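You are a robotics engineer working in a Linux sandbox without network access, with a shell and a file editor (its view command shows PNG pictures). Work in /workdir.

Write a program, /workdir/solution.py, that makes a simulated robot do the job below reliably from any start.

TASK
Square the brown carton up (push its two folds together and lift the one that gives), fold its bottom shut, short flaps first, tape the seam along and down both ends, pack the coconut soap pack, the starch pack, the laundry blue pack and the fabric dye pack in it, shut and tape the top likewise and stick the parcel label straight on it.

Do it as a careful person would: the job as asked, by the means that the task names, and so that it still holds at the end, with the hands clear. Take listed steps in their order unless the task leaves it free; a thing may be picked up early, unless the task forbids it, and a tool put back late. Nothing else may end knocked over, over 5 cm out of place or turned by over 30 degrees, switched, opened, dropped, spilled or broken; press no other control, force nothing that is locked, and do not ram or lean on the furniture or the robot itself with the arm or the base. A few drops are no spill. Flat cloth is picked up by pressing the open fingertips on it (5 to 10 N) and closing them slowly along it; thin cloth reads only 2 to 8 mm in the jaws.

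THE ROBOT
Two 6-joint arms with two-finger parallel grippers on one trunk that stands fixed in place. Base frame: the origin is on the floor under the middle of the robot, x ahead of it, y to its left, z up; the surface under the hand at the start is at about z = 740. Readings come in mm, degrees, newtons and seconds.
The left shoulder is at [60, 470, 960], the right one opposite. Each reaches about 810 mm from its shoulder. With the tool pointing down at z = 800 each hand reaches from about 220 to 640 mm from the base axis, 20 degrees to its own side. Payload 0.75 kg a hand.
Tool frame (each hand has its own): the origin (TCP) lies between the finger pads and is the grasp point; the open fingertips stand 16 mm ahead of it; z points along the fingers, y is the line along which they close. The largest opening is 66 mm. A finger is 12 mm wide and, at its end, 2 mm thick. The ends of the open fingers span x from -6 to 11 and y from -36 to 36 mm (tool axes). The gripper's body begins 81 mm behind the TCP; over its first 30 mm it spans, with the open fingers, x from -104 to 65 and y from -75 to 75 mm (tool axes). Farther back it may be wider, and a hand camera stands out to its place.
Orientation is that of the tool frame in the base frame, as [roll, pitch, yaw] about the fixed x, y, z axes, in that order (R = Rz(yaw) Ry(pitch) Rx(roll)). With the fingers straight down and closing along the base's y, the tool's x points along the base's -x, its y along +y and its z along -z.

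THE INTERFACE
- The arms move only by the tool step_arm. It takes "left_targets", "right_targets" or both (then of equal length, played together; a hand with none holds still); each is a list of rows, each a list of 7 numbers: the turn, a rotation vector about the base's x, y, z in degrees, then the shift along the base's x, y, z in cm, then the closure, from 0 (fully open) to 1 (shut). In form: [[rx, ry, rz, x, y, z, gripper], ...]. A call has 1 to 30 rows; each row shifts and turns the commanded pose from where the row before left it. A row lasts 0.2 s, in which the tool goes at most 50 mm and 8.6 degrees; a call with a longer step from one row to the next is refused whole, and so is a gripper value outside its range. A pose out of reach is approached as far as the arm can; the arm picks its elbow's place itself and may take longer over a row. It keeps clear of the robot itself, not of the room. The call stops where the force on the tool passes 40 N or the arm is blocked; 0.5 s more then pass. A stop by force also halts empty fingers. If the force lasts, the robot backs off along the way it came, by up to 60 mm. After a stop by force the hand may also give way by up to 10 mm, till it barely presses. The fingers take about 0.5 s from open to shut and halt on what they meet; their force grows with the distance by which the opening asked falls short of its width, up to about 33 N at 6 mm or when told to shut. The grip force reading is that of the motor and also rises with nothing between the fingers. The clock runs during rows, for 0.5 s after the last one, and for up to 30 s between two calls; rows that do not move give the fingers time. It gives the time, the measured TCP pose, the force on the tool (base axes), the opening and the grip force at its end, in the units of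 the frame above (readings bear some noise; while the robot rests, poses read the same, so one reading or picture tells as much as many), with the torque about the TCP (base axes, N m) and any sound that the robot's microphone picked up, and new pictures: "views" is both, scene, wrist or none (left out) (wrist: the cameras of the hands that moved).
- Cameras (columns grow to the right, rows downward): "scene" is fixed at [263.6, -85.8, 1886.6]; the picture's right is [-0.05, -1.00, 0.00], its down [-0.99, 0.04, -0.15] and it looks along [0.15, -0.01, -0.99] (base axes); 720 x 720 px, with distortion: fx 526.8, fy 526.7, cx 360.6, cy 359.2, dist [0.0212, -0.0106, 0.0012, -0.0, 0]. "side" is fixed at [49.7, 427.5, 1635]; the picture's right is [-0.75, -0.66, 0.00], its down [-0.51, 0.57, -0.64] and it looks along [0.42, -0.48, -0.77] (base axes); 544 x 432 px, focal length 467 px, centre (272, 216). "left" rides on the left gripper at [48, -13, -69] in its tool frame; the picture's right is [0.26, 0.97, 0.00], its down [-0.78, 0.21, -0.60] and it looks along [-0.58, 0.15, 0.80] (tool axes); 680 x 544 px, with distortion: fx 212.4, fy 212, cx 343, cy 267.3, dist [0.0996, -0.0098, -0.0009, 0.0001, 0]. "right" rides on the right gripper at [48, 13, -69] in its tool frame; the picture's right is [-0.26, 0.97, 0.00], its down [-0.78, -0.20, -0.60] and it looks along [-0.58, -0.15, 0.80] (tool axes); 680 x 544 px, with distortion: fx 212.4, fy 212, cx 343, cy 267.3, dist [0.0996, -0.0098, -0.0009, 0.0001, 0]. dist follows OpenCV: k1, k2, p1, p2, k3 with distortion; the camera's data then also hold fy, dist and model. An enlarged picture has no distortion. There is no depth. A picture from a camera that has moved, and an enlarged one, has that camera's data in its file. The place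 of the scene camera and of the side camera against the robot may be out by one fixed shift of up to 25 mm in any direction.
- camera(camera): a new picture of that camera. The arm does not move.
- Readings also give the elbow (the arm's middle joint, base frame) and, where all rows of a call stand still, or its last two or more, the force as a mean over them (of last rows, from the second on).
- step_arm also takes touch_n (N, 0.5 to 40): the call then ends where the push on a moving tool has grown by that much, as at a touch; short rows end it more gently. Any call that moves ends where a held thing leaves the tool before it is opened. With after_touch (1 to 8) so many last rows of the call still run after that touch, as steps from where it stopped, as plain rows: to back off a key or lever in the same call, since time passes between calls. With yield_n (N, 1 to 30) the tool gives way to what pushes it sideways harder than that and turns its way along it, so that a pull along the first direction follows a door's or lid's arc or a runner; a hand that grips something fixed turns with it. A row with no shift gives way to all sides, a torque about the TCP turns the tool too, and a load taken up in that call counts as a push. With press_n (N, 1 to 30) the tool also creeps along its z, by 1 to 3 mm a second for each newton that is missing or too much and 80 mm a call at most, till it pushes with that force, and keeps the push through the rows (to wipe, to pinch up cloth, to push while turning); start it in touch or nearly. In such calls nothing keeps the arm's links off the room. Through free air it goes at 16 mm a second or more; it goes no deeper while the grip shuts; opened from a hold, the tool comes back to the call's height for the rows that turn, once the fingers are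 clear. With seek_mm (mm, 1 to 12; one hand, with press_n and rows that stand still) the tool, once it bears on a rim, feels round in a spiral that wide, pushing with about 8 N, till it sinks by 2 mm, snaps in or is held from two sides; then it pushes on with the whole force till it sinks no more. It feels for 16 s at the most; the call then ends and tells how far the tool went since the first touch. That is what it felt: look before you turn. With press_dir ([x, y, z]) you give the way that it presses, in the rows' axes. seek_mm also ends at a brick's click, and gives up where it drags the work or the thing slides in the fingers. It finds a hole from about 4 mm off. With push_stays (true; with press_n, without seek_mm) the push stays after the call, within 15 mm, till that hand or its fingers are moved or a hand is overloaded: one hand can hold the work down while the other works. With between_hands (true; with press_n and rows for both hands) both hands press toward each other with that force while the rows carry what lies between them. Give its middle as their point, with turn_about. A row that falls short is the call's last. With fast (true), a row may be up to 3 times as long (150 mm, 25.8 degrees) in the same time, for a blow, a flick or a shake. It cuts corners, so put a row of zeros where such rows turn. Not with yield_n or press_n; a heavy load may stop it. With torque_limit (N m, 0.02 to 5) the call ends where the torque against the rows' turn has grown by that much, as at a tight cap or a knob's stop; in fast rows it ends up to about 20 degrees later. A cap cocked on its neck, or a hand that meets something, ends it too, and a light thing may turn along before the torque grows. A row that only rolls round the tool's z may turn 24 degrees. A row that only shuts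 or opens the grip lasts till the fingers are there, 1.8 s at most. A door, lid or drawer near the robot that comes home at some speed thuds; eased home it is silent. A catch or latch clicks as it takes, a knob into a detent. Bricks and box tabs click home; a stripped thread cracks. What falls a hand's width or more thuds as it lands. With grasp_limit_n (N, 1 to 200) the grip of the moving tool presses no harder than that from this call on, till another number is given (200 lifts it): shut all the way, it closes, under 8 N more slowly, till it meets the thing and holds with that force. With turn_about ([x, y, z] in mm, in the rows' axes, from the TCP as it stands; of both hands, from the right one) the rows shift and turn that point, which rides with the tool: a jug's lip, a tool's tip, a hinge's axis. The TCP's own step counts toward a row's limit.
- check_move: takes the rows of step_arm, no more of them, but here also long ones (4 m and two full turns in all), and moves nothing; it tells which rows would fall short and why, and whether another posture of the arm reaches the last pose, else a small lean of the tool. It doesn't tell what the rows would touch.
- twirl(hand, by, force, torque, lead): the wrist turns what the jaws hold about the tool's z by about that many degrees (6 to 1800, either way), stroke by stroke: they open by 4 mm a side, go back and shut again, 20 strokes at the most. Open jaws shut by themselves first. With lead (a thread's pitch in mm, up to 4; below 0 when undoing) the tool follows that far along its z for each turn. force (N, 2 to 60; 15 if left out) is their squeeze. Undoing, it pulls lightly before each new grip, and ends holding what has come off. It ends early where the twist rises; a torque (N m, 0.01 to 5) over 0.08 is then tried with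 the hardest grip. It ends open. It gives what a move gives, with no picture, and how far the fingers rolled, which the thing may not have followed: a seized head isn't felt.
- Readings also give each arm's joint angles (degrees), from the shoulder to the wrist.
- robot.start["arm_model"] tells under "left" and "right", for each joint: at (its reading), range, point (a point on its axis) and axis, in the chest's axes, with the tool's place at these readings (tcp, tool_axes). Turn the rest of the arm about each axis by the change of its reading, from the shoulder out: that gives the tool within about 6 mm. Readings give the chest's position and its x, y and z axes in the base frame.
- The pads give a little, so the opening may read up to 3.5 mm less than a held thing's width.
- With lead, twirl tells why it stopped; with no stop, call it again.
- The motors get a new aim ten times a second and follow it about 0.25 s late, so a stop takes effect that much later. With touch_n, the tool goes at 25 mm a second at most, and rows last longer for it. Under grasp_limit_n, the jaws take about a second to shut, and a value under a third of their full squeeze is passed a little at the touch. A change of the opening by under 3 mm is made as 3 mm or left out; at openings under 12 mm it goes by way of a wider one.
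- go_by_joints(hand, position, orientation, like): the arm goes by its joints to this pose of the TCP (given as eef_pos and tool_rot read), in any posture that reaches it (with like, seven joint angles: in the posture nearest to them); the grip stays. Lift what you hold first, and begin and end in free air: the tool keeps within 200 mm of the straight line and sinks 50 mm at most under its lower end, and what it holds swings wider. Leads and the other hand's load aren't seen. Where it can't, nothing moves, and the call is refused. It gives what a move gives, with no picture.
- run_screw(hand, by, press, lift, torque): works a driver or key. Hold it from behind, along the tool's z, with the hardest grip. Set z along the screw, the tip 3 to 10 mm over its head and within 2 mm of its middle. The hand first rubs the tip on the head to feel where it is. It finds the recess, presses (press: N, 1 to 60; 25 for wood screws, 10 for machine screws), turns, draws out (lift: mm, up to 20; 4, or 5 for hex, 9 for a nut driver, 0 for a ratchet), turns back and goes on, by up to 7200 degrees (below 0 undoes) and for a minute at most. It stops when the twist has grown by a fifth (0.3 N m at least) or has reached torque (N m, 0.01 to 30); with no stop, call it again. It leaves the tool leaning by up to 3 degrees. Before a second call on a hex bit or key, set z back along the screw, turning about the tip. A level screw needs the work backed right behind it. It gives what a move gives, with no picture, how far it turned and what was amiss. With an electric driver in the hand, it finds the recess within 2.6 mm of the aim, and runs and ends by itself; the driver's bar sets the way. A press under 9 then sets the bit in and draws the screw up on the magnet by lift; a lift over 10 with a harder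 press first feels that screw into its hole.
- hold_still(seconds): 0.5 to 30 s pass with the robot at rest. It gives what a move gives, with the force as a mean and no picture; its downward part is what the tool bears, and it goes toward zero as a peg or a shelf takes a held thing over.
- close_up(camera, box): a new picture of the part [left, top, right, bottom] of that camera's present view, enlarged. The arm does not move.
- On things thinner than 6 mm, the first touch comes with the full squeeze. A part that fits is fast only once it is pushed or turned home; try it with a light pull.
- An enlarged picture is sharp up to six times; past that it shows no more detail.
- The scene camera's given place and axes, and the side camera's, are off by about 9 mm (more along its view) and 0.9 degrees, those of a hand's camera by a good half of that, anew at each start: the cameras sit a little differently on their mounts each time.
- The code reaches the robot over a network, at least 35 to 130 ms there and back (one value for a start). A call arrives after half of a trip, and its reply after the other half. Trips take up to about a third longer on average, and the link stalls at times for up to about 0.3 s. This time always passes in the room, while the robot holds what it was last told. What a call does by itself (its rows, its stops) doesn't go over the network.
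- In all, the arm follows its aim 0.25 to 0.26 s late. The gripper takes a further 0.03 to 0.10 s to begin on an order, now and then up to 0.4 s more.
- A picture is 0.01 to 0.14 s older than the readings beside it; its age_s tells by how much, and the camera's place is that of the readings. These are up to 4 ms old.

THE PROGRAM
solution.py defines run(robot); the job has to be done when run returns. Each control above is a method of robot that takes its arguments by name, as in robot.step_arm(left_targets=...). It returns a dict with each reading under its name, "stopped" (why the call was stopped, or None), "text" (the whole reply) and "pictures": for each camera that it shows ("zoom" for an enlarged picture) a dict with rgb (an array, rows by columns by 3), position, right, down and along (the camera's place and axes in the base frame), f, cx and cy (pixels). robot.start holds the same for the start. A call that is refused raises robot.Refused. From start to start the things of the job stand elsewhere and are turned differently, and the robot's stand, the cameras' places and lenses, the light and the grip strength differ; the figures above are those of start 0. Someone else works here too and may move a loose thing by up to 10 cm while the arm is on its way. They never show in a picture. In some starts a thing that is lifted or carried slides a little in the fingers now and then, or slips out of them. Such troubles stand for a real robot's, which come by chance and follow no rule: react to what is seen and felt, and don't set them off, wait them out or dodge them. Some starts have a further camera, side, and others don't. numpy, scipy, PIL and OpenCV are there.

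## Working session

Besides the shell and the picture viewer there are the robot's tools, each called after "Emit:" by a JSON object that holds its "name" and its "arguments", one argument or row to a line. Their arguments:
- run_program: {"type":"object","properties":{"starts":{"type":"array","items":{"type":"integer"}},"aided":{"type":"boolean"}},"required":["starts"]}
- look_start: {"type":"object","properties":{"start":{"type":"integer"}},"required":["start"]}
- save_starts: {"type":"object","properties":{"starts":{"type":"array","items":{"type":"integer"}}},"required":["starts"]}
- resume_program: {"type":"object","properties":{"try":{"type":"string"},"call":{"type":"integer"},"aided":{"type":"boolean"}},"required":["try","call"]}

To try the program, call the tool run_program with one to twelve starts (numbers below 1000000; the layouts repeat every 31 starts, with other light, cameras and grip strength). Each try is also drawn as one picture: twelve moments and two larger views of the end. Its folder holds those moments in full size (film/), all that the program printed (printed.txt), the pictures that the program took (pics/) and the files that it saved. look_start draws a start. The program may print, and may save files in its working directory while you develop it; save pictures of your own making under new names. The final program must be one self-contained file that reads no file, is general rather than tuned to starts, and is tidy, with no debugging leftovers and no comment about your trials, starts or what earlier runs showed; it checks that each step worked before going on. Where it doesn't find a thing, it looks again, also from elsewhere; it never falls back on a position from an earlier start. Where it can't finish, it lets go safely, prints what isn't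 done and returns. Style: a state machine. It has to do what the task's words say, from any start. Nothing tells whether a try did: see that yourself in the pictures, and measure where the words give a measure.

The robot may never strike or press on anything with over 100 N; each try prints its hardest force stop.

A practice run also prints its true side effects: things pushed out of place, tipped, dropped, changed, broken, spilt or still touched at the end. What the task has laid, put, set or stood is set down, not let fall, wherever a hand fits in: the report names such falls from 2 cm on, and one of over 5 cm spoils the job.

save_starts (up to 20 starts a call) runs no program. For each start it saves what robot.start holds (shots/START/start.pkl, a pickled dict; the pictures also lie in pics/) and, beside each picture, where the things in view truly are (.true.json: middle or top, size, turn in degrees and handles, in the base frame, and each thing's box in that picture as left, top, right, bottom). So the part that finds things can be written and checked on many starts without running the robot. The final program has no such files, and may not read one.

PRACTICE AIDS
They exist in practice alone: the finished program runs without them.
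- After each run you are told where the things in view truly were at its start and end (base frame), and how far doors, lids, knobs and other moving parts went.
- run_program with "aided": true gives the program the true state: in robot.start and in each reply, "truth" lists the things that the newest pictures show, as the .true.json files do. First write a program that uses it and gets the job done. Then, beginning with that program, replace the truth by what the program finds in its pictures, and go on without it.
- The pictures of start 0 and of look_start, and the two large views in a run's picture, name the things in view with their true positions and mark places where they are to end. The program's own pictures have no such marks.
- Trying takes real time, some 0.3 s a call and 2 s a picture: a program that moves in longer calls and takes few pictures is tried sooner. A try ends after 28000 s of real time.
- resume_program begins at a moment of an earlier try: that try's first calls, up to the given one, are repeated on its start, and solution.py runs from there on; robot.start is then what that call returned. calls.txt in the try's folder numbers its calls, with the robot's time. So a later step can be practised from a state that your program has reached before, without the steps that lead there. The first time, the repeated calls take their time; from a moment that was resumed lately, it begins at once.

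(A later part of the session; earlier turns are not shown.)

```bash
cd /workdir && ls && wc -l src/*.py dev/*.py
```

```text
dev
last.sh
mk.py
mont.py
pics
runs
shots
show.sh
solution.py
src
src_bak1
start0
v
   384 src/a_motion.py
   213 src/b_vision.py
   213 src/c_eyes.py
   633 src/d_job.py
    56 dev/cal1.py
    27 dev/cal2.py
    25 dev/cal3.py
    29 dev/cal4.py
    92 dev/dry.py
    11 dev/e1.py
    21 dev/e10.py
    24 dev/e11.py
    15 dev/e12.py
    12 dev/e13.py
    15 dev/e2.py
    19 dev/e3.py
    19 dev/e4.py
    21 dev/e5.py
    16 dev/e6.py
    58 dev/e7.py
    48 dev/e8.py
    14 dev/e9.py
    34 dev/fake.py
    22 dev/fr.py
    19 dev/fr2.py
    15 dev/fr3.py
    13 dev/grid.py
    16 dev/grid2.py
   130 dev/lib0.py
   195 dev/lib1.py
    41 dev/off.py
    21 dev/rect.py
    13 dev/room.py
   122 dev/shim.py
   123 dev/steps.py
    29 dev/stiff.py
    16 dev/t.py
     2 dev/x1.py
     6 dev/x2.py
  2782 total
```

```bash
cd /workdir && cat src/a_motion.py
```

```text
"""Squares up a flat carton, tapes its bottom, packs it, tapes its top and labels it.

Lengths are in mm, angles in degrees, forces in newtons, all in the base frame unless said otherwise.
"""
from collections import Counter, namedtuple
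from itertools import product

import cv2
import numpy as np
from scipy.optimize import least_squares
from scipy.spatial.transform import Rotation

TABLE = 740.0
X, Y, Z = np.eye(3)
ZERO = np.zeros(3)


class Trouble(Exception):
    """A step did not go as it should."""


class Blocked(Trouble):
    """A motion was stopped by force or fell short."""


# ------------------------------------------------------------------ geometry

def vec(*values):
    return np.array(values, float)


def unit(v):
    return np.asarray(v, float) / np.linalg.norm(v)


def sin(a):
    return np.sin(np.radians(a))


def cos(a):
    return np.cos(np.radians(a))


def tan(a):
    return np.tan(np.radians(a))


def atan2(y, x):
    return np.degrees(np.arctan2(y, x))


def wrap(a, period=360):
    return (a + period / 2) % period - period / 2


def turn(rotvec):
    return Rotation.from_rotvec(rotvec, degrees=True).as_matrix()


def turn_between(a, b):
    """The rotation vector that takes the axes a to the axes b."""
    return Rotation.from_matrix(b @ a.T).as_rotvec(degrees=True)


def yaw(a):
    c, s = cos(a), sin(a)
    return np.array([[c, -s, 0], [s, c, 0], [0, 0, 1]])


def pitch(a):
    c, s = cos(a), sin(a)
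    return np.array([[c, 0, s], [0, 1, 0], [-s, 0, c]])


def axes(z, y):
    """Tool axes with the fingers along z, closing as nearly along y as they can."""
    z = unit(z)
    y = unit(y - z * (y @ z))
    return np.stack([np.cross(y, z), y, z], 1)


def leaning(y, *leans):
    """Tool axes that point down and close along y, with the wrist leant by each (direction, angle)."""
    return axes(-Z - sum(d * tan(a) for d, a in leans), y)


class Place:
    """A level frame on the table: u runs along a thing, n across it."""

    def __init__(self, x, y, heading):
        self.centre = vec(x, y, TABLE)
        self.heading = heading
        self.u, self.n = yaw(heading).T[:2]

    def at(self, u=0.0, n=0.0, z=0.0):
        return self.centre + self.u * u + self.n * n + Z * z

    def local(self, p):
        return (p - self.centre) @ yaw(self.heading)

    def moved(self, u=0.0, n=0.0, turned=0.0):
        return Place(*self.at(u, n)[:2], self.heading + turned)


class Block(namedtuple("Block", "place length width height")):
    """A box that stands on the table."""

    def distance(self, points):
        """From the nearest of the points; below zero where one lies inside."""
        beyond = np.abs(self.place.local(points)) - vec(self.length / 2, self.width / 2, self.height)
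        return (np.linalg.norm(np.maximum(beyond, 0), axis=1) + np.minimum(beyond.max(1), 0)).min()


# ------------------------------------------------------------------ the arms

HANDS = ("left", "right")
SIDE = {"left": -1, "right": 1}
SHOULDER = {"left": vec(60, 470, 960), "right": vec(60, -470, 960)}
UPPER_ARM, FOREARM, HAND, ELBOW_KINK = 305.94, 300.0, 199.7, 11.31
LOWEST, HIGHEST = vec(-172, -102, 4, -172, -103, -172), vec(172, 68, 176, 172, 124, 172)
STICTION = vec(0.2, 1.1, 0.5, 0.22, 0.23, 0.28)     # how far each joint stays behind its command
GIVE = vec(0.37, 0.27, 0.14, 0.59, 0.14, 2.1)       # how far each joint yields to one N m
FINGERTIPS = vec(0, 0, 16)
FULL_OPENING = 66.0
HULL = np.array([(x, y, z) for x in (-25, 25) for y in (-75, -35, 0, 35, 75) for z in (-81, -111)]
                + [(x, y, z) for x, z in ((65, -69), (65, -94), (-101, -96), (-90, -150)) for y in (-25, 25)]
                + [(x, y, z) for x in (-35, 35) for y in (-35, 35) for z in (-140, -200)]
                + [(x, y, -35) for x in (-18, 22) for y in (-52, 52)], float)      # points on the hand's body
PEDESTAL = Block(Place(0, 0, 0), 340, 1300, 94)

Way = namedtuple("Way", "p R grip push", defaults=(None,) * 4)
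Way.__doc__ = "A waypoint: the working point, tool axes, closure and force to exert; None keeps the last."


def links(hand, q):
    """The elbow, the wrist, the tool's axes and the six joint axes at the joint angles q."""
    s = SIDE[hand]
    trunk = yaw(s * q[0])
    forearm = trunk @ pitch(q[1] + q[2])
    rolled = forearm @ yaw(s * q[3])
    R = rolled @ pitch(q[4]) @ yaw(s * q[5])
    elbow = SHOULDER[hand] + (trunk @ pitch(q[1] + ELBOW_KINK))[:, 2] * UPPER_ARM
    wrist = elbow + forearm[:, 2] * FOREARM
    return elbow, wrist, R, (s * Z, trunk[:, 1], trunk[:, 1], s * forearm[:, 2], rolled[:, 1], s * R[:, 2])


def forward(hand, q):
    _, wrist, R, _ = links(hand, q)
    return wrist + R[:, 2] * HAND, R


def inverse(hand, p, R):
    """The joint angles (elbow up, wrist bent forward) of a TCP pose, or None where it is too far."""
    s = SIDE[hand]
    w = p - R[:, 2] * HAND - SHOULDER[hand]
    d = np.linalg.norm(w)
    if d > UPPER_ARM + FOREARM - 2:
        return None
    base = atan2(w[1], w[0])
    raised = np.degrees(np.arccos((UPPER_ARM ** 2 + d * d - FOREARM ** 2) / (2 * UPPER_ARM * d)))
    bent = np.degrees(np.arccos((d * d - UPPER_ARM ** 2 - FOREARM ** 2) / (2 * UPPER_ARM * FOREARM)))
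    shoulder = atan2(np.hypot(w[0], w[1]), w[2]) - raised - ELBOW_KINK
    elbow = bent + ELBOW_KINK
    M = (yaw(base) @ pitch(shoulder + elbow)).T @ R
    return vec(s * base, shoulder, elbow, s * atan2(M[1, 2], M[0, 2]),
               np.degrees(np.arccos(np.clip(M[2, 2], -1, 1))), s * atan2(M[2, 1], -M[2, 0]))


def sag(hand, q):
    """How far the joints sink under the arm's own weight."""
    _, _, R, axis = links(hand, q)
    moment, out = np.cross(R[:, 2], -Z), sin(q[1] + q[2])
    return vec(0, 1.2 * sin(q[1] + ELBOW_KINK) + 0.55 * out, 0.4 * out,
               0.55 * moment @ axis[3], 0.15 * moment @ axis[4], 0)


def strain(hand, q, force, point):
    """How far the joints' commands must lead for a point of the tool to exert a force."""
    elbow, wrist, R, axis = links(hand, q)
    p = wrist + R @ (point + Z * HAND)
    pivots = (SHOULDER[hand], SHOULDER[hand], elbow, wrist, wrist, wrist)
    return GIVE * vec(*[np.cross(p - o, force) @ a for o, a in zip(pivots, axis)]) / 1000


class Arm:
    """One arm's calibration, its load and what it was last told."""

    def __init__(self, hand):
        self.hand = hand
        self.offset, self.shift = np.zeros(6), ZERO     # true pose = forward(reading + offset) + shift
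        self.mount = np.zeros(6)                        # the hand camera's turn and shift on its mount
        self.point = FINGERTIPS                         # the working point, in the tool's frame
        self.weight, self.weight_at = 0.0, ZERO
        self.grip, self.push = 0.0, ZERO
        self.command = self.aim = None
        self.lag, self.trim = np.zeros(6), np.zeros(6)

    def pose(self, q):
        p, R = forward(self.hand, q + self.offset)
        return p + self.shift + R @ self.point, R

    def solve(self, p, R):
        """The joint readings that put the working point at p, or None where the arm can't."""
        q = inverse(self.hand, p - self.shift - R @ self.point, R)
        if q is None or np.any(q - self.offset < LOWEST) or np.any(q - self.offset > HIGHEST):
            return None
        return q - self.offset

    def leeway(self, ways, obstacles=()):
        """How far the arm stays from its limits and from obstacles; below zero where it can't follow the waypoints."""
        path = [inverse(self.hand, way.p - self.shift - way.R @ self.point, way.R) for way in ways]
        if any(q is None for q in path):
            return -100.0
        path = np.array(path) - self.offset
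        if len(path) > 1 and np.abs(np.diff(path, axis=0))[:, 3:].max() > 130:
            return -100.0
        hull = np.concatenate([way.p + (HULL - self.point) @ way.R.T for way in ways])
        room = min(block.distance(hull) for block in (PEDESTAL, *obstacles))
        return min((path - LOWEST).min(), (HIGHEST - path).min(), path[:, 2].min() - 18, path[:, 4].min() - 8, room / 3)

    def lead(self, q, lag, push):
        """The TCP pose to command so that the soft joints come to rest at q."""
        load = strain(self.hand, q, push, self.point) + strain(self.hand, q, Z * self.weight, self.weight_at)
        return forward(self.hand, q - sag(self.hand, q) + STICTION * lag + self.trim + load)

    def restart(self, command, q):
        self.command, self.aim, self.push = command, q, ZERO
        self.lag, self.trim = np.clip(sag(self.hand, q) / STICTION, -1, 1), np.zeros(6)


class Body:
    """Moves the two arms in true coordinates, allowing for their sag, friction and give."""

    def __init__(self, robot):
        self.robot = robot
        self.reading = robot.start
        self.arms = {hand: Arm(hand) for hand in HANDS}
        self.sounds = []

    def call(self, control, **arguments):
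        try:
            reply = getattr(self.robot, control)(**arguments)
        except self.robot.Refused as refusal:
            raise Trouble(f"{control} was refused: {refusal}") from refusal
        if "left_eef_pos" in reply:
            self.reading = reply
        if reply.get("heard"):
            self.sounds += str(reply["heard"]).split(", ")
        return reply

    def joints(self, hand):
        return np.array(self.reading[hand + "_joint angles"], float)[[0, 1, 3, 4, 5, 6]]

    def pose(self, hand):
        return self.arms[hand].pose(self.joints(hand))

    def aim(self, hand):
        return self.arms[hand].pose(self.arms[hand].aim)

    def miss(self, hand):
        """Where the working point is, less where it should be."""
        return self.pose(hand)[0] - self.aim(hand)[0]

    def opening(self, hand):
        return self.reading[hand + "_grip_width"]

    def choose(self, options, plan, enough=6, obstacles=()):
        """The first option whose waypoints the hands follow with ease, or else the easiest."""
        def ease(option):
            return min(enough, *[self.arms[hand].leeway(ways, obstacles) for hand, ways in plan(option).items()])
        return max(options, key=ease)

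    def wait(self, seconds):
        self.call("hold_still", seconds=seconds)

    def take_over(self, hand, p, R):
        """Brings an arm to a pose by the robot's own planner, which fixes its commanded pose."""
        angles = Rotation.from_matrix(R).as_euler("xyz", degrees=True)
        self.call("go_by_joints", hand=hand, position=p.tolist(), orientation=angles.tolist())
        self.arms[hand].restart((p, R), self.joints(hand))

    def grip(self, hand, closure, **options):
        """Shuts or opens the fingers with the arm at rest; gives the opening reached."""
        self.arms[hand].grip = closure
        self.call("step_arm", **{hand + "_targets": [[0, 0, 0, 0, 0, 0, closure]] * 2}, **options)
        return self.opening(hand)

    def move(self, ways, step=25, twist=6):
        """Straight moves through waypoints, the hands in time with each other; step is mm a row."""
        legs = {}
        for hand, way in ways.items():
            arm = self.arms[hand]
            legs[hand] = [Way(*self.aim(hand), arm.grip, arm.push)]
            for given in ([way] if isinstance(way, Way) else way):
                legs[hand].append(Way(*[old if new is None else new for old, new in zip(legs[hand][-1], given)]))
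        paths = {hand: [] for hand in legs}
        for i in range(1, max(map(len, legs.values()))):
            pairs = {hand: (leg[min(i - 1, len(leg) - 1)], leg[min(i, len(leg) - 1)]) for hand, leg in legs.items()}
            rows = max(max(np.linalg.norm(b.p - a.p) / step, np.linalg.norm(turn_between(a.R, b.R)) / twist,
                           np.linalg.norm(b.push - a.push) / 4) for a, b in pairs.values())
            rows = max(1, int(np.ceil(rows - 1e-6)))
            for hand, (a, b) in pairs.items():
                for k in np.arange(1, rows + 1) / rows:
                    q = self.arms[hand].solve(a.p + (b.p - a.p) * k, turn(turn_between(a.R, b.R) * k) @ a.R)
                    last = paths[hand][-1][0] if paths[hand] else self.arms[hand].aim
                    if q is None or np.abs(q - last).max() > 60:
                        raise Trouble(f"the {hand} arm can't go straight to {b.p.round()}")
                    paths[hand].append((q, b.grip, a.push + (b.push - a.push) * k))
        self.play(paths)

    def swing(self, ways, step=42, twist=7.5):
        """Moves through free air with the joints turning evenly."""
        ends = {hand: self.arms[hand].solve(way.p, way.R) for hand, way in ways.items()}
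        for hand, q in ends.items():
            if q is None:
                raise Trouble(f"the {hand} arm can't reach {ways[hand].p.round()}")
        if all(np.abs(q - self.arms[hand].aim).max() < 0.1 and ways[hand].grip is None for hand, q in ends.items()):
            return
        rows = 1
        for hand, q in ends.items():
            poses = [forward(hand, k) for k in np.linspace(self.arms[hand].aim, q, 11)]
            for (p, R), (p2, R2) in zip(poses, poses[1:]):
                rows = max(rows, 10 * np.linalg.norm(p2 - p) / step, 10 * np.linalg.norm(turn_between(R, R2)) / twist)
        paths = {}
        for hand, q in ends.items():
            arm = self.arms[hand]
            grip = arm.grip if ways[hand].grip is None else ways[hand].grip
            paths[hand] = [(k, grip, ZERO) for k in np.linspace(arm.aim, q, int(np.ceil(rows)) + 1)[1:]]
        self.play(paths)

    def settle(self, *hands, within=1.5, tries=3):
        """Trims the commands of free hands until they stand where they should."""
        for _ in range(tries):
            astray = [hand for hand in hands if np.linalg.norm(self.miss(hand)) > within]
            if not astray:
                return
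            for hand in astray:
                arm = self.arms[hand]
                error = arm.aim - self.joints(hand)
                wrong, onward = np.abs(error) > 0.1, np.sign(error) == np.sign(arm.lag)
                arm.trim = np.clip(arm.trim + error * wrong * np.where(onward, 0.9, 0.5), -0.7, 0.7)
                lag = np.sign(error) * np.where(onward, np.maximum(np.abs(arm.lag), 0.8), 0.5)
                arm.lag = np.where(wrong, lag, arm.lag)
            self.play({hand: [(self.arms[hand].aim, self.arms[hand].grip, self.arms[hand].push)] for hand in astray})

    def play(self, paths):
        """Sends paths of (joint angles, closure, force) to the robot as rows."""
        states = {}
        for hand, path in paths.items():
            arm = self.arms[hand]
            states[hand] = [(arm.command, arm.aim, arm.lag, arm.grip, arm.push)]
            for q, grip, push in path:
                _, last, lag, _, _ = states[hand][-1]
                lag = np.clip(lag + (q - last) / 0.15, -1, 1)
                states[hand].append((arm.lead(q, lag, push), q, lag, grip, push))
        rows, after = {hand: [] for hand in paths}, {hand: [] for hand in paths}
        for i in range(1, len(next(iter(states.values())))):
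            steps = {hand: (s[i][0][0] - s[i - 1][0][0], turn_between(s[i - 1][0][1], s[i][0][1]))
                     for hand, s in states.items()}
            parts = 1 + int(max(max(np.linalg.norm(d) / 49, np.linalg.norm(r) / 8.5) for d, r in steps.values()))
            for hand, (shift, rotvec) in steps.items():
                (p, R), q = states[hand][i - 1][:2]
                _, q2, lag, grip, push = states[hand][i]
                for k in np.arange(1, parts + 1) / parts:
                    rows[hand].append([float(v) for v in (*rotvec / parts, *shift / parts / 10, grip)])
                    after[hand].append(((p + shift * k, turn(rotvec * k) @ R), q + (q2 - q) * k, lag, grip, push))
        for i in range(0, len(next(iter(rows.values()))), 30):
            reply = self.call("step_arm", **{hand + "_targets": rows[hand][i:i + 30] for hand in rows})
            short = any("out of reach" in key for key in reply)
            for hand in rows:
                arm = self.arms[hand]
                arm.command, arm.aim, arm.lag, arm.grip, arm.push = after[hand][i:i + 30][-1]
            if reply["stopped"] or short:
                for hand in rows:
                    self.regain(hand, after[hand][i:i + 30], "now the measured" in str(reply["stopped"]))
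                raise Blocked(reply["stopped"] or "a pose was out of reach")

    def regain(self, hand, planned, reset):
        """Works out the commanded pose after a call that ended early."""
        p = vec(*self.reading[hand + "_eef_pos"])
        R = Rotation.from_euler("xyz", self.reading[hand + "_tool_rot"], degrees=True).as_matrix()
        q = self.joints(hand)
        nearest = min(planned, key=lambda state: np.abs(state[1] - q).sum())
        self.arms[hand].restart((p, R) if reset else nearest[0], q)
```

```bash
cd /workdir && cat src/b_vision.py src/c_eyes.py
```

```text
# ------------------------------------------------------------------ pictures

Colour = namedtuple("Colour", "more less plain full")
Colour.__doc__ = "The channels a colour has more and less of, and how much so a bare background and the colour itself are."
BROWN, BLUE = Colour((0,), (2,), 0.06, 0.2), Colour((2,), (0,), 0.03, 0.15)
GREEN, YELLOW, RED = Colour((1,), (0, 2), 0.015, 0.08), Colour((0, 1), (2,), 0.03, 0.15), Colour((0,), (1, 2), 0.03, 0.15)
WHITE = Colour((0, 1, 2), (), 0.5, 0.9)
CORNERS = np.array([(a, b, c) for a in (0, 1) for b in (0, 1) for c in (0, 1)], float)
Edges = namedtuple("Edges", "view ends share target normal scale tried")
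Edges.__doc__ = "Points of an outline (each between two vertices of a model) and where a picture shows them."
Fit = namedtuple("Fit", "values doubt support edges")
Fit.__doc__ = "The fitted values, their uncertainty, the share of the outline in view that agrees, and the edges."


def cuboid(corner, a, b, c):
    return corner + CORNERS @ np.array([a, b, c])


def cylinder(centre, axes_, radius, half):
    a = np.arange(0, 360, 15)
    rim = centre + radius * (np.outer(cos(a), axes_[:, 0]) + np.outer(sin(a), axes_[:, 1]))
    return np.concatenate([rim + axes_[:, 2] * half, rim - axes_[:, 2] * half])


def sample(image, pixels):
    """The image's values at an array (rows by columns by 2) of pixel positions; zero outside it."""
    return cv2.remap(image, pixels.astype(np.float32), None, cv2.INTER_LINEAR)


class View:
    """A picture, the place of its camera and which of its pixels the arms leave free."""

    def __init__(self, camera, picture, position, axes_):
        self.camera, self.position, self.axes = camera, position, axes_
        self.rgb = cv2.GaussianBlur(picture["rgb"].astype(np.float32), (0, 0), 0.7)
        self.focal, self.centre = vec(picture["f"], picture.get("fy", picture["f"])), vec(picture["cx"], picture["cy"])
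        self.distortion = picture.get("dist", np.zeros(5))
        self.free = np.pad(np.ones(np.subtract(self.rgb.shape[:2], 4), np.float32), 2)
        self.grey, self.maps = vec(150, 150, 150), {}

    def rays(self, points):
        """The points on the plane one unit ahead of the camera, and their depths."""
        c = (points - self.position) @ self.axes
        return c[..., :2] / np.maximum(c[..., 2:], 1.0), c[..., 2]

    def project(self, points):
        xy = self.rays(points)[0]
        xy = xy * np.minimum(1, 2.4 / (np.linalg.norm(xy, axis=-1, keepdims=True) + 1e-9))
        k1, k2, p1, p2, k3 = self.distortion
        x, y = xy[..., 0], xy[..., 1]
        r = x * x + y * y
        radial = 1 + r * (k1 + r * (k2 + r * k3))
        bent = (x * radial + 2 * p1 * x * y + p2 * (r + 2 * x * x), y * radial + p1 * (r + 2 * y * y) + 2 * p2 * x * y)
        return np.stack(bent, -1) * self.focal + self.centre - 0.5

    def hide(self, vertices):
        """Marks the pixels behind a convex body as not free."""
        points = (vertices[:, None] + (vertices - vertices[:, None]) * vec(0, 0.25, 0.5)[:, None, None, None]).reshape(-1, 3)
        points = points[self.rays(points)[1] > 4]
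        if len(points) > 2:
            cv2.fillConvexPoly(self.free, cv2.convexHull(self.project(points).astype(np.int32)), 0.0)

    def table_grey(self):
        """The commonest colour of the table's plane."""
        grid = np.stack(np.meshgrid(np.arange(290, 640, 8.0), np.arange(-600, 500, 8.0), [TABLE]), -1)[:, :, 0]
        pixels = self.project(grid)
        colours = sample(self.rgb, pixels)[sample(self.free, pixels) > 0.99] + 8
        chroma = np.log(colours / colours.mean(1, keepdims=True))
        for _ in range(3):
            off = np.linalg.norm(chroma - np.median(chroma, 0), axis=1)
            colours, chroma = colours[off <= np.percentile(off, 70)], chroma[off <= np.percentile(off, 70)]
        return np.median(colours, 0) - 8

    def map(self, colour):
        """How much of the colour each pixel has, and that as a share of the pixel's brightness."""
        if colour not in self.maps:
            rgb = self.rgb / self.grey.astype(np.float32)
            more = rgb[..., colour.more].min(2)
            if colour.less:
                less = rgb[..., colour.less].max(2)
                self.maps[colour] = more - less, (more - less) / (more + less + 0.15)
            else:
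                self.maps[colour] = (more / np.percentile(more, 99.5),) * 2
        return self.maps[colour]

    def evidence(self, colour, points):
        """For a grid of points: 1 where they have the colour, -1 where they lack it, 0 where they aren't seen."""
        pixels = self.project(points)
        share = (sample(self.map(colour)[1], pixels) - colour.plain) / (colour.full - colour.plain)
        return (2 * np.clip(share, 0, 1) - 1) * sample(self.free, pixels) * (self.rays(points)[1] > 10)

    def outline(self, parts, colour, spacing):
        """Points on the joint outline of a model's parts of one colour, as pairs of vertices and shares between them."""
        vertices = np.concatenate([part for _, part in parts])
        flat, depth = self.rays(vertices)
        hulls, first = [], 0
        for tint, part in parts:
            own = np.arange(first, first + len(part))
            first += len(part)
            if depth[own].min() > 10:
                hulls.append((tint, own[cv2.convexHull(flat[own].astype(np.float32), returnPoints=False)[:, 0]]))
        rows = []
        for index, (tint, hull) in enumerate(hulls):
            for a, b in zip(hull, np.roll(hull, -1)):
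                count = int(round(np.linalg.norm(vertices[a] - vertices[b]) / spacing)) if tint == colour else 0
                rows += [(index, a, b, (k + 0.5) / count) for k in range(count)]
        rows = np.array(rows).reshape(-1, 4)
        owner, ends, share = rows[:, 0], rows[:, 1:3].astype(int), rows[:, 3:]
        points, depth = self.rays(between(vertices, ends, share))
        along = flat[ends[:, 1]] - flat[ends[:, 0]]
        out = along[:, ::-1] * [1, -1] / (np.linalg.norm(along, axis=1) * depth + 1e-9)[:, None]
        keep = np.ones(len(rows), bool)
        for index, (tint, hull) in enumerate(hulls):
            sides = flat[np.roll(hull, -1)] - flat[hull]
            if tint in (colour, None):
                for beyond in (0.7, 4):
                    d = (points + out * beyond)[:, None] - flat[hull]
                    keep &= (owner == index) | (sides[:, 0] * d[..., 1] - sides[:, 1] * d[..., 0] < 0).any(1)
        return ends[keep], share[keep]

    def edges(self, parts, colour, reach, spacing):
        """Looks across a model's outline, up to reach mm each way, for the step from the colour to the background."""
        vertices = np.concatenate([part for _, part in parts])
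        ends, share = self.outline(parts, colour, spacing)
        points = between(vertices, ends, share)
        pixels = self.project(points)
        along = self.project(between(vertices, ends, share + 0.01)) - pixels
        normal = along[:, ::-1] * [1, -1] / (np.linalg.norm(along, axis=1, keepdims=True) + 1e-9)
        scale = self.rays(points)[1] / self.focal[0]
        keep = np.zeros(len(points), bool)
        if len(points):
            keep = sample(self.free, np.stack([pixels - normal * 3, pixels + normal * 3])).min(0) > 0.99
        if not keep.any():
            return Edges(self, ends[keep], share[keep], pixels[keep], normal[keep], scale[keep], 0)
        ends, share, pixels, normal, scale = (a[keep] for a in (ends, share, pixels, normal, scale))
        half = int(3 * np.clip(2 / np.median(scale), 2, 5))
        far = int(3 * min(70, max(2.5, reach / np.median(scale))))
        steps = np.arange(-far - half, far + half + 1) / 3
        lines = pixels[:, None] + steps[:, None] * normal[:, None]
        amount, ratio = (sample(image, lines) for image in self.map(colour))
        slope = np.sign(np.arange(half, -half - 1, -1))[None] / half
        drop = cv2.filter2D(amount, -1, slope)[:, half:-half]
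        contrast = (ratio[:, :-2 * half] - ratio[:, 2 * half:]) / (colour.full - colour.plain)
        free = sample(self.free, lines)
        drop *= (contrast > 0.4) & (free[:, :-2 * half] > 0.99) & (free[:, 2 * half:] > 0.99)
        best = (drop * (1 - 0.4 * np.abs(steps[half:-half]) * 3 / far)).argmax(1)
        found = (drop[np.arange(len(best)), best] > 0) & (best > 0) & (best < 2 * far)
        near = np.abs(np.arange(2 * far + 1) - best[:, None]) <= half
        weight = np.maximum(drop - 0.7 * drop[np.arange(len(best)), best][:, None], 0) * near + 1e-9 * near
        target = pixels + normal * (weight @ steps[half:-half] / weight.sum(1))[:, None]
        return Edges(self, ends[found], share[found], target[found], normal[found], scale[found], len(found))


def between(vertices, ends, share):
    return vertices[ends[:, 0]] * (1 - share) + vertices[ends[:, 1]] * share


def misfit(edges, parts):
    """How far, in mm, a model's outline lies outside the edges that were seen."""
    vertices = np.concatenate([part for _, part in parts])
    return np.concatenate([((e.view.project(between(vertices, e.ends, e.share)) - e.target) * e.normal).sum(1) * e.scale
                           for e in edges])


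def fit(views, model, guess, spread, reaches=(24, 14, 8, 5, 4), spacing=6):
    """Fits a model, which gives convex (colour, vertices) parts for some values, to its outline in the views."""
    guess, spread = np.array(guess, float), np.array(spread, float)
    values = guess.copy()
    for reach in reaches:
        parts = model(values)
        edges = [view.edges(parts, colour, reach, spacing) for view in views for colour in {c for c, _ in parts if c}]
        errors = misfit(edges, parts)
        if len(errors) < 12:
            return Fit(values, spread, 0.0, edges)
        slopes = np.stack([misfit(edges, model(values + step)) - errors for step in np.diag(spread * 0.01)], 1) * 100
        step, trust = np.zeros(len(values)), 1 / (reach / 2.5) ** 2
        for width in np.linspace(reach / 2, reach / 4, 6):
            weighted = slopes.T * trust / (1 + ((errors + slopes @ step) / width) ** 2) ** 2
            variance = np.linalg.inv(weighted @ slopes + np.eye(len(values)))
            step = -variance @ (weighted @ errors + (values - guess) / spread)
        values = values + step * spread
    good = np.sum(np.abs(misfit(edges, model(values))) < 3)
    return Fit(values, np.sqrt(np.diag(variance)) * spread, good / max(sum(e.tried for e in edges), 30), edges)


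def search(views, model, near, reach, turns, height, cell=3.0):
    """The place within reach of near, turned by one of turns, where a model's shadow best covers its colours."""
    radius = max(np.linalg.norm((part - near.centre)[:, :2], axis=1).max() for _, part in model(near)) + 80
    half = (np.ceil((np.array(reach) + radius) / cell) * np.ones(2)).astype(int)
    grid = near.at(z=height) + cell * np.stack(np.meshgrid(*[np.arange(-k, k + 1) for k in half], [0], indexing="ij"), -1)[:, :, 0]
    size = int(np.ceil(radius / cell))
    colours = {colour for colour, _ in model(near) if colour}
    evidence = {(view, colour): view.evidence(colour, grid) for view in views for colour in colours}
    best = -np.inf, near
    for turned in turns:
        parts, score, area = model(near.moved(turned=turned)), 0, 0
        for (view, colour), seen in evidence.items():
            shadow = np.zeros((2 * size + 1,) * 2, np.float32)
            for tint, part in parts:
                rays = part - view.position
                cast = view.position + rays * ((TABLE + height - view.position[2]) / np.minimum(rays[:, 2:], -20))
                cells = ((cast - near.centre)[:, 1::-1] / cell + size) * 8
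                if tint == colour:
                    cv2.fillConvexPoly(shadow, cv2.convexHull(cells.astype(np.int32)), 1.0, shift=3)
            ring = cv2.dilate(shadow, np.ones((9, 9))) - shadow
            score = score + cv2.matchTemplate(seen, shadow - ring, cv2.TM_CCORR)
            area += shadow.sum() + ring.sum()
        i, j = np.unravel_index(score.argmax(), score.shape)
        if score[i, j] / area > best[0]:
            best = score[i, j] / area, Place(*grid[i + size, j + size, :2], near.heading + turned)
    return best[1]


# ------------------------------------------------------------------ the things

LENGTH, WIDTH, CARD, FLAP = 220.0, 150.0, 3.5, 76.5     # the carton between its creases, its card, a flap
LONG_WALL, SHORT_WALL = 101.0, 93.0                     # the walls' heights
FLAT = 2.0                                              # the angle between the walls of the flat carton
MIDDLE = {"bottom": 127.0, "top": 52.3}                 # of the walls above the table, with that face up
GUN_ROLL, GUN_ROLLER, GUN_HEIGHT = vec(129.5, 27.3, 0), vec(235, -33, 0), 29.3
PACKS = {"coconut soap pack": ((95, 52, 36), GREEN), "starch pack": ((90, 50, 34), YELLOW),
         "laundry blue pack": ((70, 46, 30), BLUE), "fabric dye pack": ((80, 48, 28), RED)}
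TRAY, TRAY_FLOOR = (265, 190, 10), 4.5
LABEL, FEEDER_TOP = (114.0, 76.0), 75.0

Thing = namedtuple("Thing", "name model usual spread height")
Thing.__doc__ = "What to look for: model(place, shape) gives its parts; the shape's values are usually near usual."


class Sighting(namedtuple("Sighting", "thing place shape doubt support")):
    """Where a thing was seen, how uncertain that is, and the share of its outline in view that agrees."""

    def sure(self):
        return self.support > 0.55 and self.doubt < 1.2


def carton(origin, frame, skew, upper=(0, 0, 0, 0), lower=0):
    """The carton's walls and flaps; origin is the middle of a long wall's inner face, the frame's z the tube's axis."""
    u, n, w = frame.T
    across = (u * cos(skew) + n * sin(skew)) * WIDTH
    hinges = [origin - u * LENGTH / 2, origin + u * LENGTH / 2, origin + u * LENGTH / 2 + across, origin - u * LENGTH / 2 + across]
    parts = []
    for a, b, height, angle in zip(hinges, hinges[1:] + hinges[:1], (LONG_WALL, SHORT_WALL) * 2, upper):
        along = unit(b - a)
        inward = n * (along @ u) - u * (along @ n)
        parts.append(cuboid(a - w * height / 2, b - a, w * height, -inward * CARD))
        for end, fold in ((w, angle), (-w, lower)):
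            reach, normal = end * cos(fold) + inward * sin(fold), end * sin(fold) - inward * cos(fold)
            root = a + along * 2.5 + end * height / 2 - (inward + normal) * CARD / 2
            parts.append(cuboid(root, b - a - along * 5, reach * FLAP, normal * CARD))
    return [(BROWN, part) for part in parts]


def lying_carton(K, skew, lift=0.0, tilt=ZERO):
    return carton(K.at(z=CARD + lift), turn(tilt) @ np.stack([K.u, Z, K.n], 1), skew)


def standing_carton(K, face, skew, flaps):
    """The flaps' angles go round from the long one on the -n side."""
    origin = K.at(-cos(skew) * WIDTH / 2, -sin(skew) * WIDTH / 2, MIDDLE[face])
    return carton(origin, yaw(K.heading), skew, flaps, 90 if face == "top" else 0)


def tape_gun(origin, frame):
    """Its handle, roll and hub; origin is in the handle, the frame's x runs to the nose and its z along the roll's axis."""
    handle = cuboid(origin + frame @ vec(-58, -9.7, -14.5), *(frame * [127, 19.4, 29]).T)
    middle = origin + frame @ GUN_ROLL
    return [(BLUE, handle), (BROWN, cylinder(middle, frame, 53.4, 24.6)),
            (BLUE, cylinder(middle + frame[:, 2] * 24.4, frame, 36.8, 0.1))]


def upright_box(P, size, foot, colour):
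    return [(colour, cuboid(P.at(-size[0] / 2, -size[1] / 2, foot), P.u * size[0], P.n * size[1], Z * size[2]))]


def lying(skew, spread=10):
    return Thing("carton", lambda K, shape: lying_carton(K, *shape), [skew], [spread], 10 + 75 * sin(skew))


def standing(face, short, long, spread=6):
    """The carton with that face up and its upper flaps folded in by about these angles."""
    loose = face == "bottom" and short < 45
    return Thing("carton", lambda K, shape: standing_carton(K, face, shape[0], shape[1:]),
                 [90, long, short, long, short], [6 if loose else 1.5, *[spread] * 4], MIDDLE[face] + 20)


def lying_pack(name):
    size, colour = PACKS[name]
    return Thing(name, lambda P, shape: upright_box(P, np.subtract(size, [2.5, 1.5, 0]), TRAY_FLOOR, colour), [], [], size[2])


def flat_label(height):
    return Thing("label", lambda P, shape: upright_box(P, (*LABEL, 0.2), height, WHITE), [], [], height)


LYING_GUN = Thing("tape gun", lambda G, shape: tape_gun(G.at(z=GUN_HEIGHT), yaw(G.heading)), [], [], 45)


def arm_parts(arm, q, opening):
    """Convex bodies that cover an arm: its fingers, then its hand and links."""
    elbow, wrist, R, _ = links(arm.hand, q + arm.offset)
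    elbow, wrist = elbow + arm.shift, wrist + arm.shift
    tcp = wrist + R[:, 2] * HAND
    rims = [(-10, 15, 6, 20), (-20, 24, 30, -30), (-30, 34, 46, -81)]
    fingers = [tcp + np.array([(x, side * (opening / 2 + y), z) for back, front, thick, z in rims
                               for x in (back, front) for y in (-3, thick)]) @ R.T for side in (1, -1)]
    ball = np.concatenate([np.eye(3), -np.eye(3), (CORNERS - 0.5) * 1.2]) * 58
    return fingers, [tcp + HULL @ R.T * 1.12, np.concatenate([wrist + ball, elbow + ball]),
                     np.concatenate([elbow + ball, SHOULDER[arm.hand] + ball]),
                     np.concatenate([wrist + ball, tcp - R[:, 2] * 130 + ball])]


def axes_of(picture):
    return Rotation.from_matrix(np.stack([picture["right"], picture["down"], picture["along"]], 1)).as_matrix()


class Eyes:
    """The cameras, their calibration against the arms, and the finding of things."""

    def __init__(self, body):
        self.body = body
        pictures = body.reading["pictures"]
        self.scene = pictures["scene"]
        self.scene_error = np.zeros(6)
        self.lenses, self.greys = {}, {}
        for hand in HANDS:
            R = Rotation.from_euler("xyz", body.reading[hand + "_tool_rot"], degrees=True).as_matrix()
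            self.lenses[hand] = R.T @ (pictures[hand]["position"] - body.reading[hand + "_eef_pos"]), R.T @ axes_of(pictures[hand])
        self.overview = self.view("scene", self.scene)

    def camera_place(self, camera, q):
        if camera == "scene":
            return self.scene["position"] + self.scene_error[3:], turn(self.scene_error[:3]) @ axes_of(self.scene)
        arm, (position, axes_) = self.body.arms[camera], self.lenses[camera]
        p, R = forward(camera, q + arm.offset)
        return p + arm.shift + R @ (position + arm.mount[3:]), R @ turn(arm.mount[:3]) @ axes_

    def view(self, camera, picture):
        body = self.body
        q = None if camera == "scene" else body.joints(camera)
        view = View(camera, picture, *self.camera_place(camera, q))
        view.joints = q
        for hand in HANDS:
            fingers, rest = arm_parts(body.arms[hand], body.joints(hand), body.opening(hand))
            for part in fingers + (rest[1:3] if hand == camera else rest):
                view.hide(part)
        if camera not in self.greys:
            self.greys[camera] = view.table_grey()
        view.grey = self.greys[camera]
        return view

    def look(self, cameras, target, extent):
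        """New views; that of the scene camera is enlarged to show extent mm round the target."""
        views = []
        for camera in cameras:
            if camera == "scene":
                size = np.array(self.overview.rgb.shape[1::-1])
                half = min(self.scene["f"] * extent / np.linalg.norm(target - self.overview.position), size.min() / 2)
                middle = np.clip(self.overview.project(target), half, size - half)
                reply = self.body.call("close_up", camera=camera, box=[int(v) for v in (*middle - half, *middle + half)])
                views.append(self.view(camera, reply["pictures"]["zoom"]))
            else:
                views.append(self.view(camera, self.body.call("camera", camera=camera)["pictures"][camera]))
        return views

    def refine(self, views, thing, place, shape, reaches=(24, 14, 8, 5, 4)):
        found = fit(views, lambda x: thing.model(Place(*x[:3]), x[3:]), [*place.centre[:2], place.heading, *shape],
                    [30, 30, 12, *thing.spread], reaches, 6 if thing.name == "carton" else 3)
        return Sighting(thing, Place(*found.values[:3]), found.values[3:], found.doubt[:3].max(), found.support)

    def locate(self, views, things, near, reach, turns):
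        """The best sighting of one of these things within reach of near and turned from it by about one of turns."""
        sightings = []
        for thing in things:
            place = search(views, lambda P: thing.model(P, thing.usual), near, reach, turns, thing.height)
            sightings.append(self.refine(views, thing, place, thing.usual))
        return max(sightings, key=lambda sighting: sighting.support)

    def gun_in_hand(self, hold):
        """The gun's handle and axes in the right tool's frame, which are about as hold gives them; None if it isn't there."""
        p, R = self.body.pose("right")
        tcp = p - R @ self.body.arms["right"].point

        def held(x):
            frame = turn(x[3:]) @ hold[1]
            return hold[0] + x[:3] + (hold[1] - frame) @ hold[1].T @ -hold[0], frame

        found = fit(self.look(["right"], p, 0), lambda x: tape_gun(tcp + R @ held(x)[0], R @ held(x)[1]),
                    np.zeros(6), [5, 0.5, 5, 0.7, 6, 0.7], (16, 10, 6, 4, 3), 3)
        return held(found.values) if found.support > 0.5 else None

    def sight_flat(self, view, K):
        """The flat carton's edges in one picture, whatever the error of the camera's place; None if they aren't clear."""
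        K = search([view], lambda K: lying_carton(K, FLAT), K, 70, range(-9, 10, 3), 10, 4)
        found = fit([view], lambda x: lying_carton(Place(*x[:3]), FLAT, x[3], vec(*x[4:], 0)),
                    [*K.centre[:2], K.heading, 0, 0, 0], [30, 30, 6, 15, 4, 4], (30, 20, 12, 8, 5, 3))
        return found.edges[0] if found.support > 0.7 else None

    def calibrate(self, K, edges):
        """Fits the arms' offsets and the cameras' places to the flat carton's edges; gives the misfit left, in mm."""
        arms = [self.body.arms[hand] for hand in HANDS]
        spread = vec(*[*[1.5] * 3, *[3] * 3, 10, 10, 3, *[0.5] * 3, *[3] * 3, 0.5] * 2, *[0.7] * 3, *[15] * 3, 0.5, 40, 40, 5)

        def errors(scaled):
            x = scaled * spread
            for arm, own in zip(arms, (x[:16], x[16:32])):
                arm.offset, arm.shift, arm.mount = own[:6], own[6:9], own[9:15]
            self.scene_error = x[32:38]
            blur = {"left": x[15], "right": x[31], "scene": x[38]}
            for e in edges:
                e.view.position, e.view.axes = self.camera_place(e.view.camera, e.view.joints)
            halo = np.concatenate([blur[e.view.camera] * e.scale for e in edges])
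            return misfit(edges, lying_carton(K.moved(*x[39:]), FLAT)) + halo

        def residuals(scaled, width):
            off = errors(scaled)
            return np.concatenate([off / np.sqrt(1 + np.abs(off) / width) / 3, scaled])

        scaled = np.zeros(len(spread))
        for width in (100, 1):
            scaled = least_squares(residuals, scaled, args=(width,), max_nfev=12, ftol=1e-3).x
        left = np.median(np.abs(errors(scaled)))
        self.overview = self.view("scene", self.scene)
        return left, K.moved(*(scaled * spread)[39:])
```

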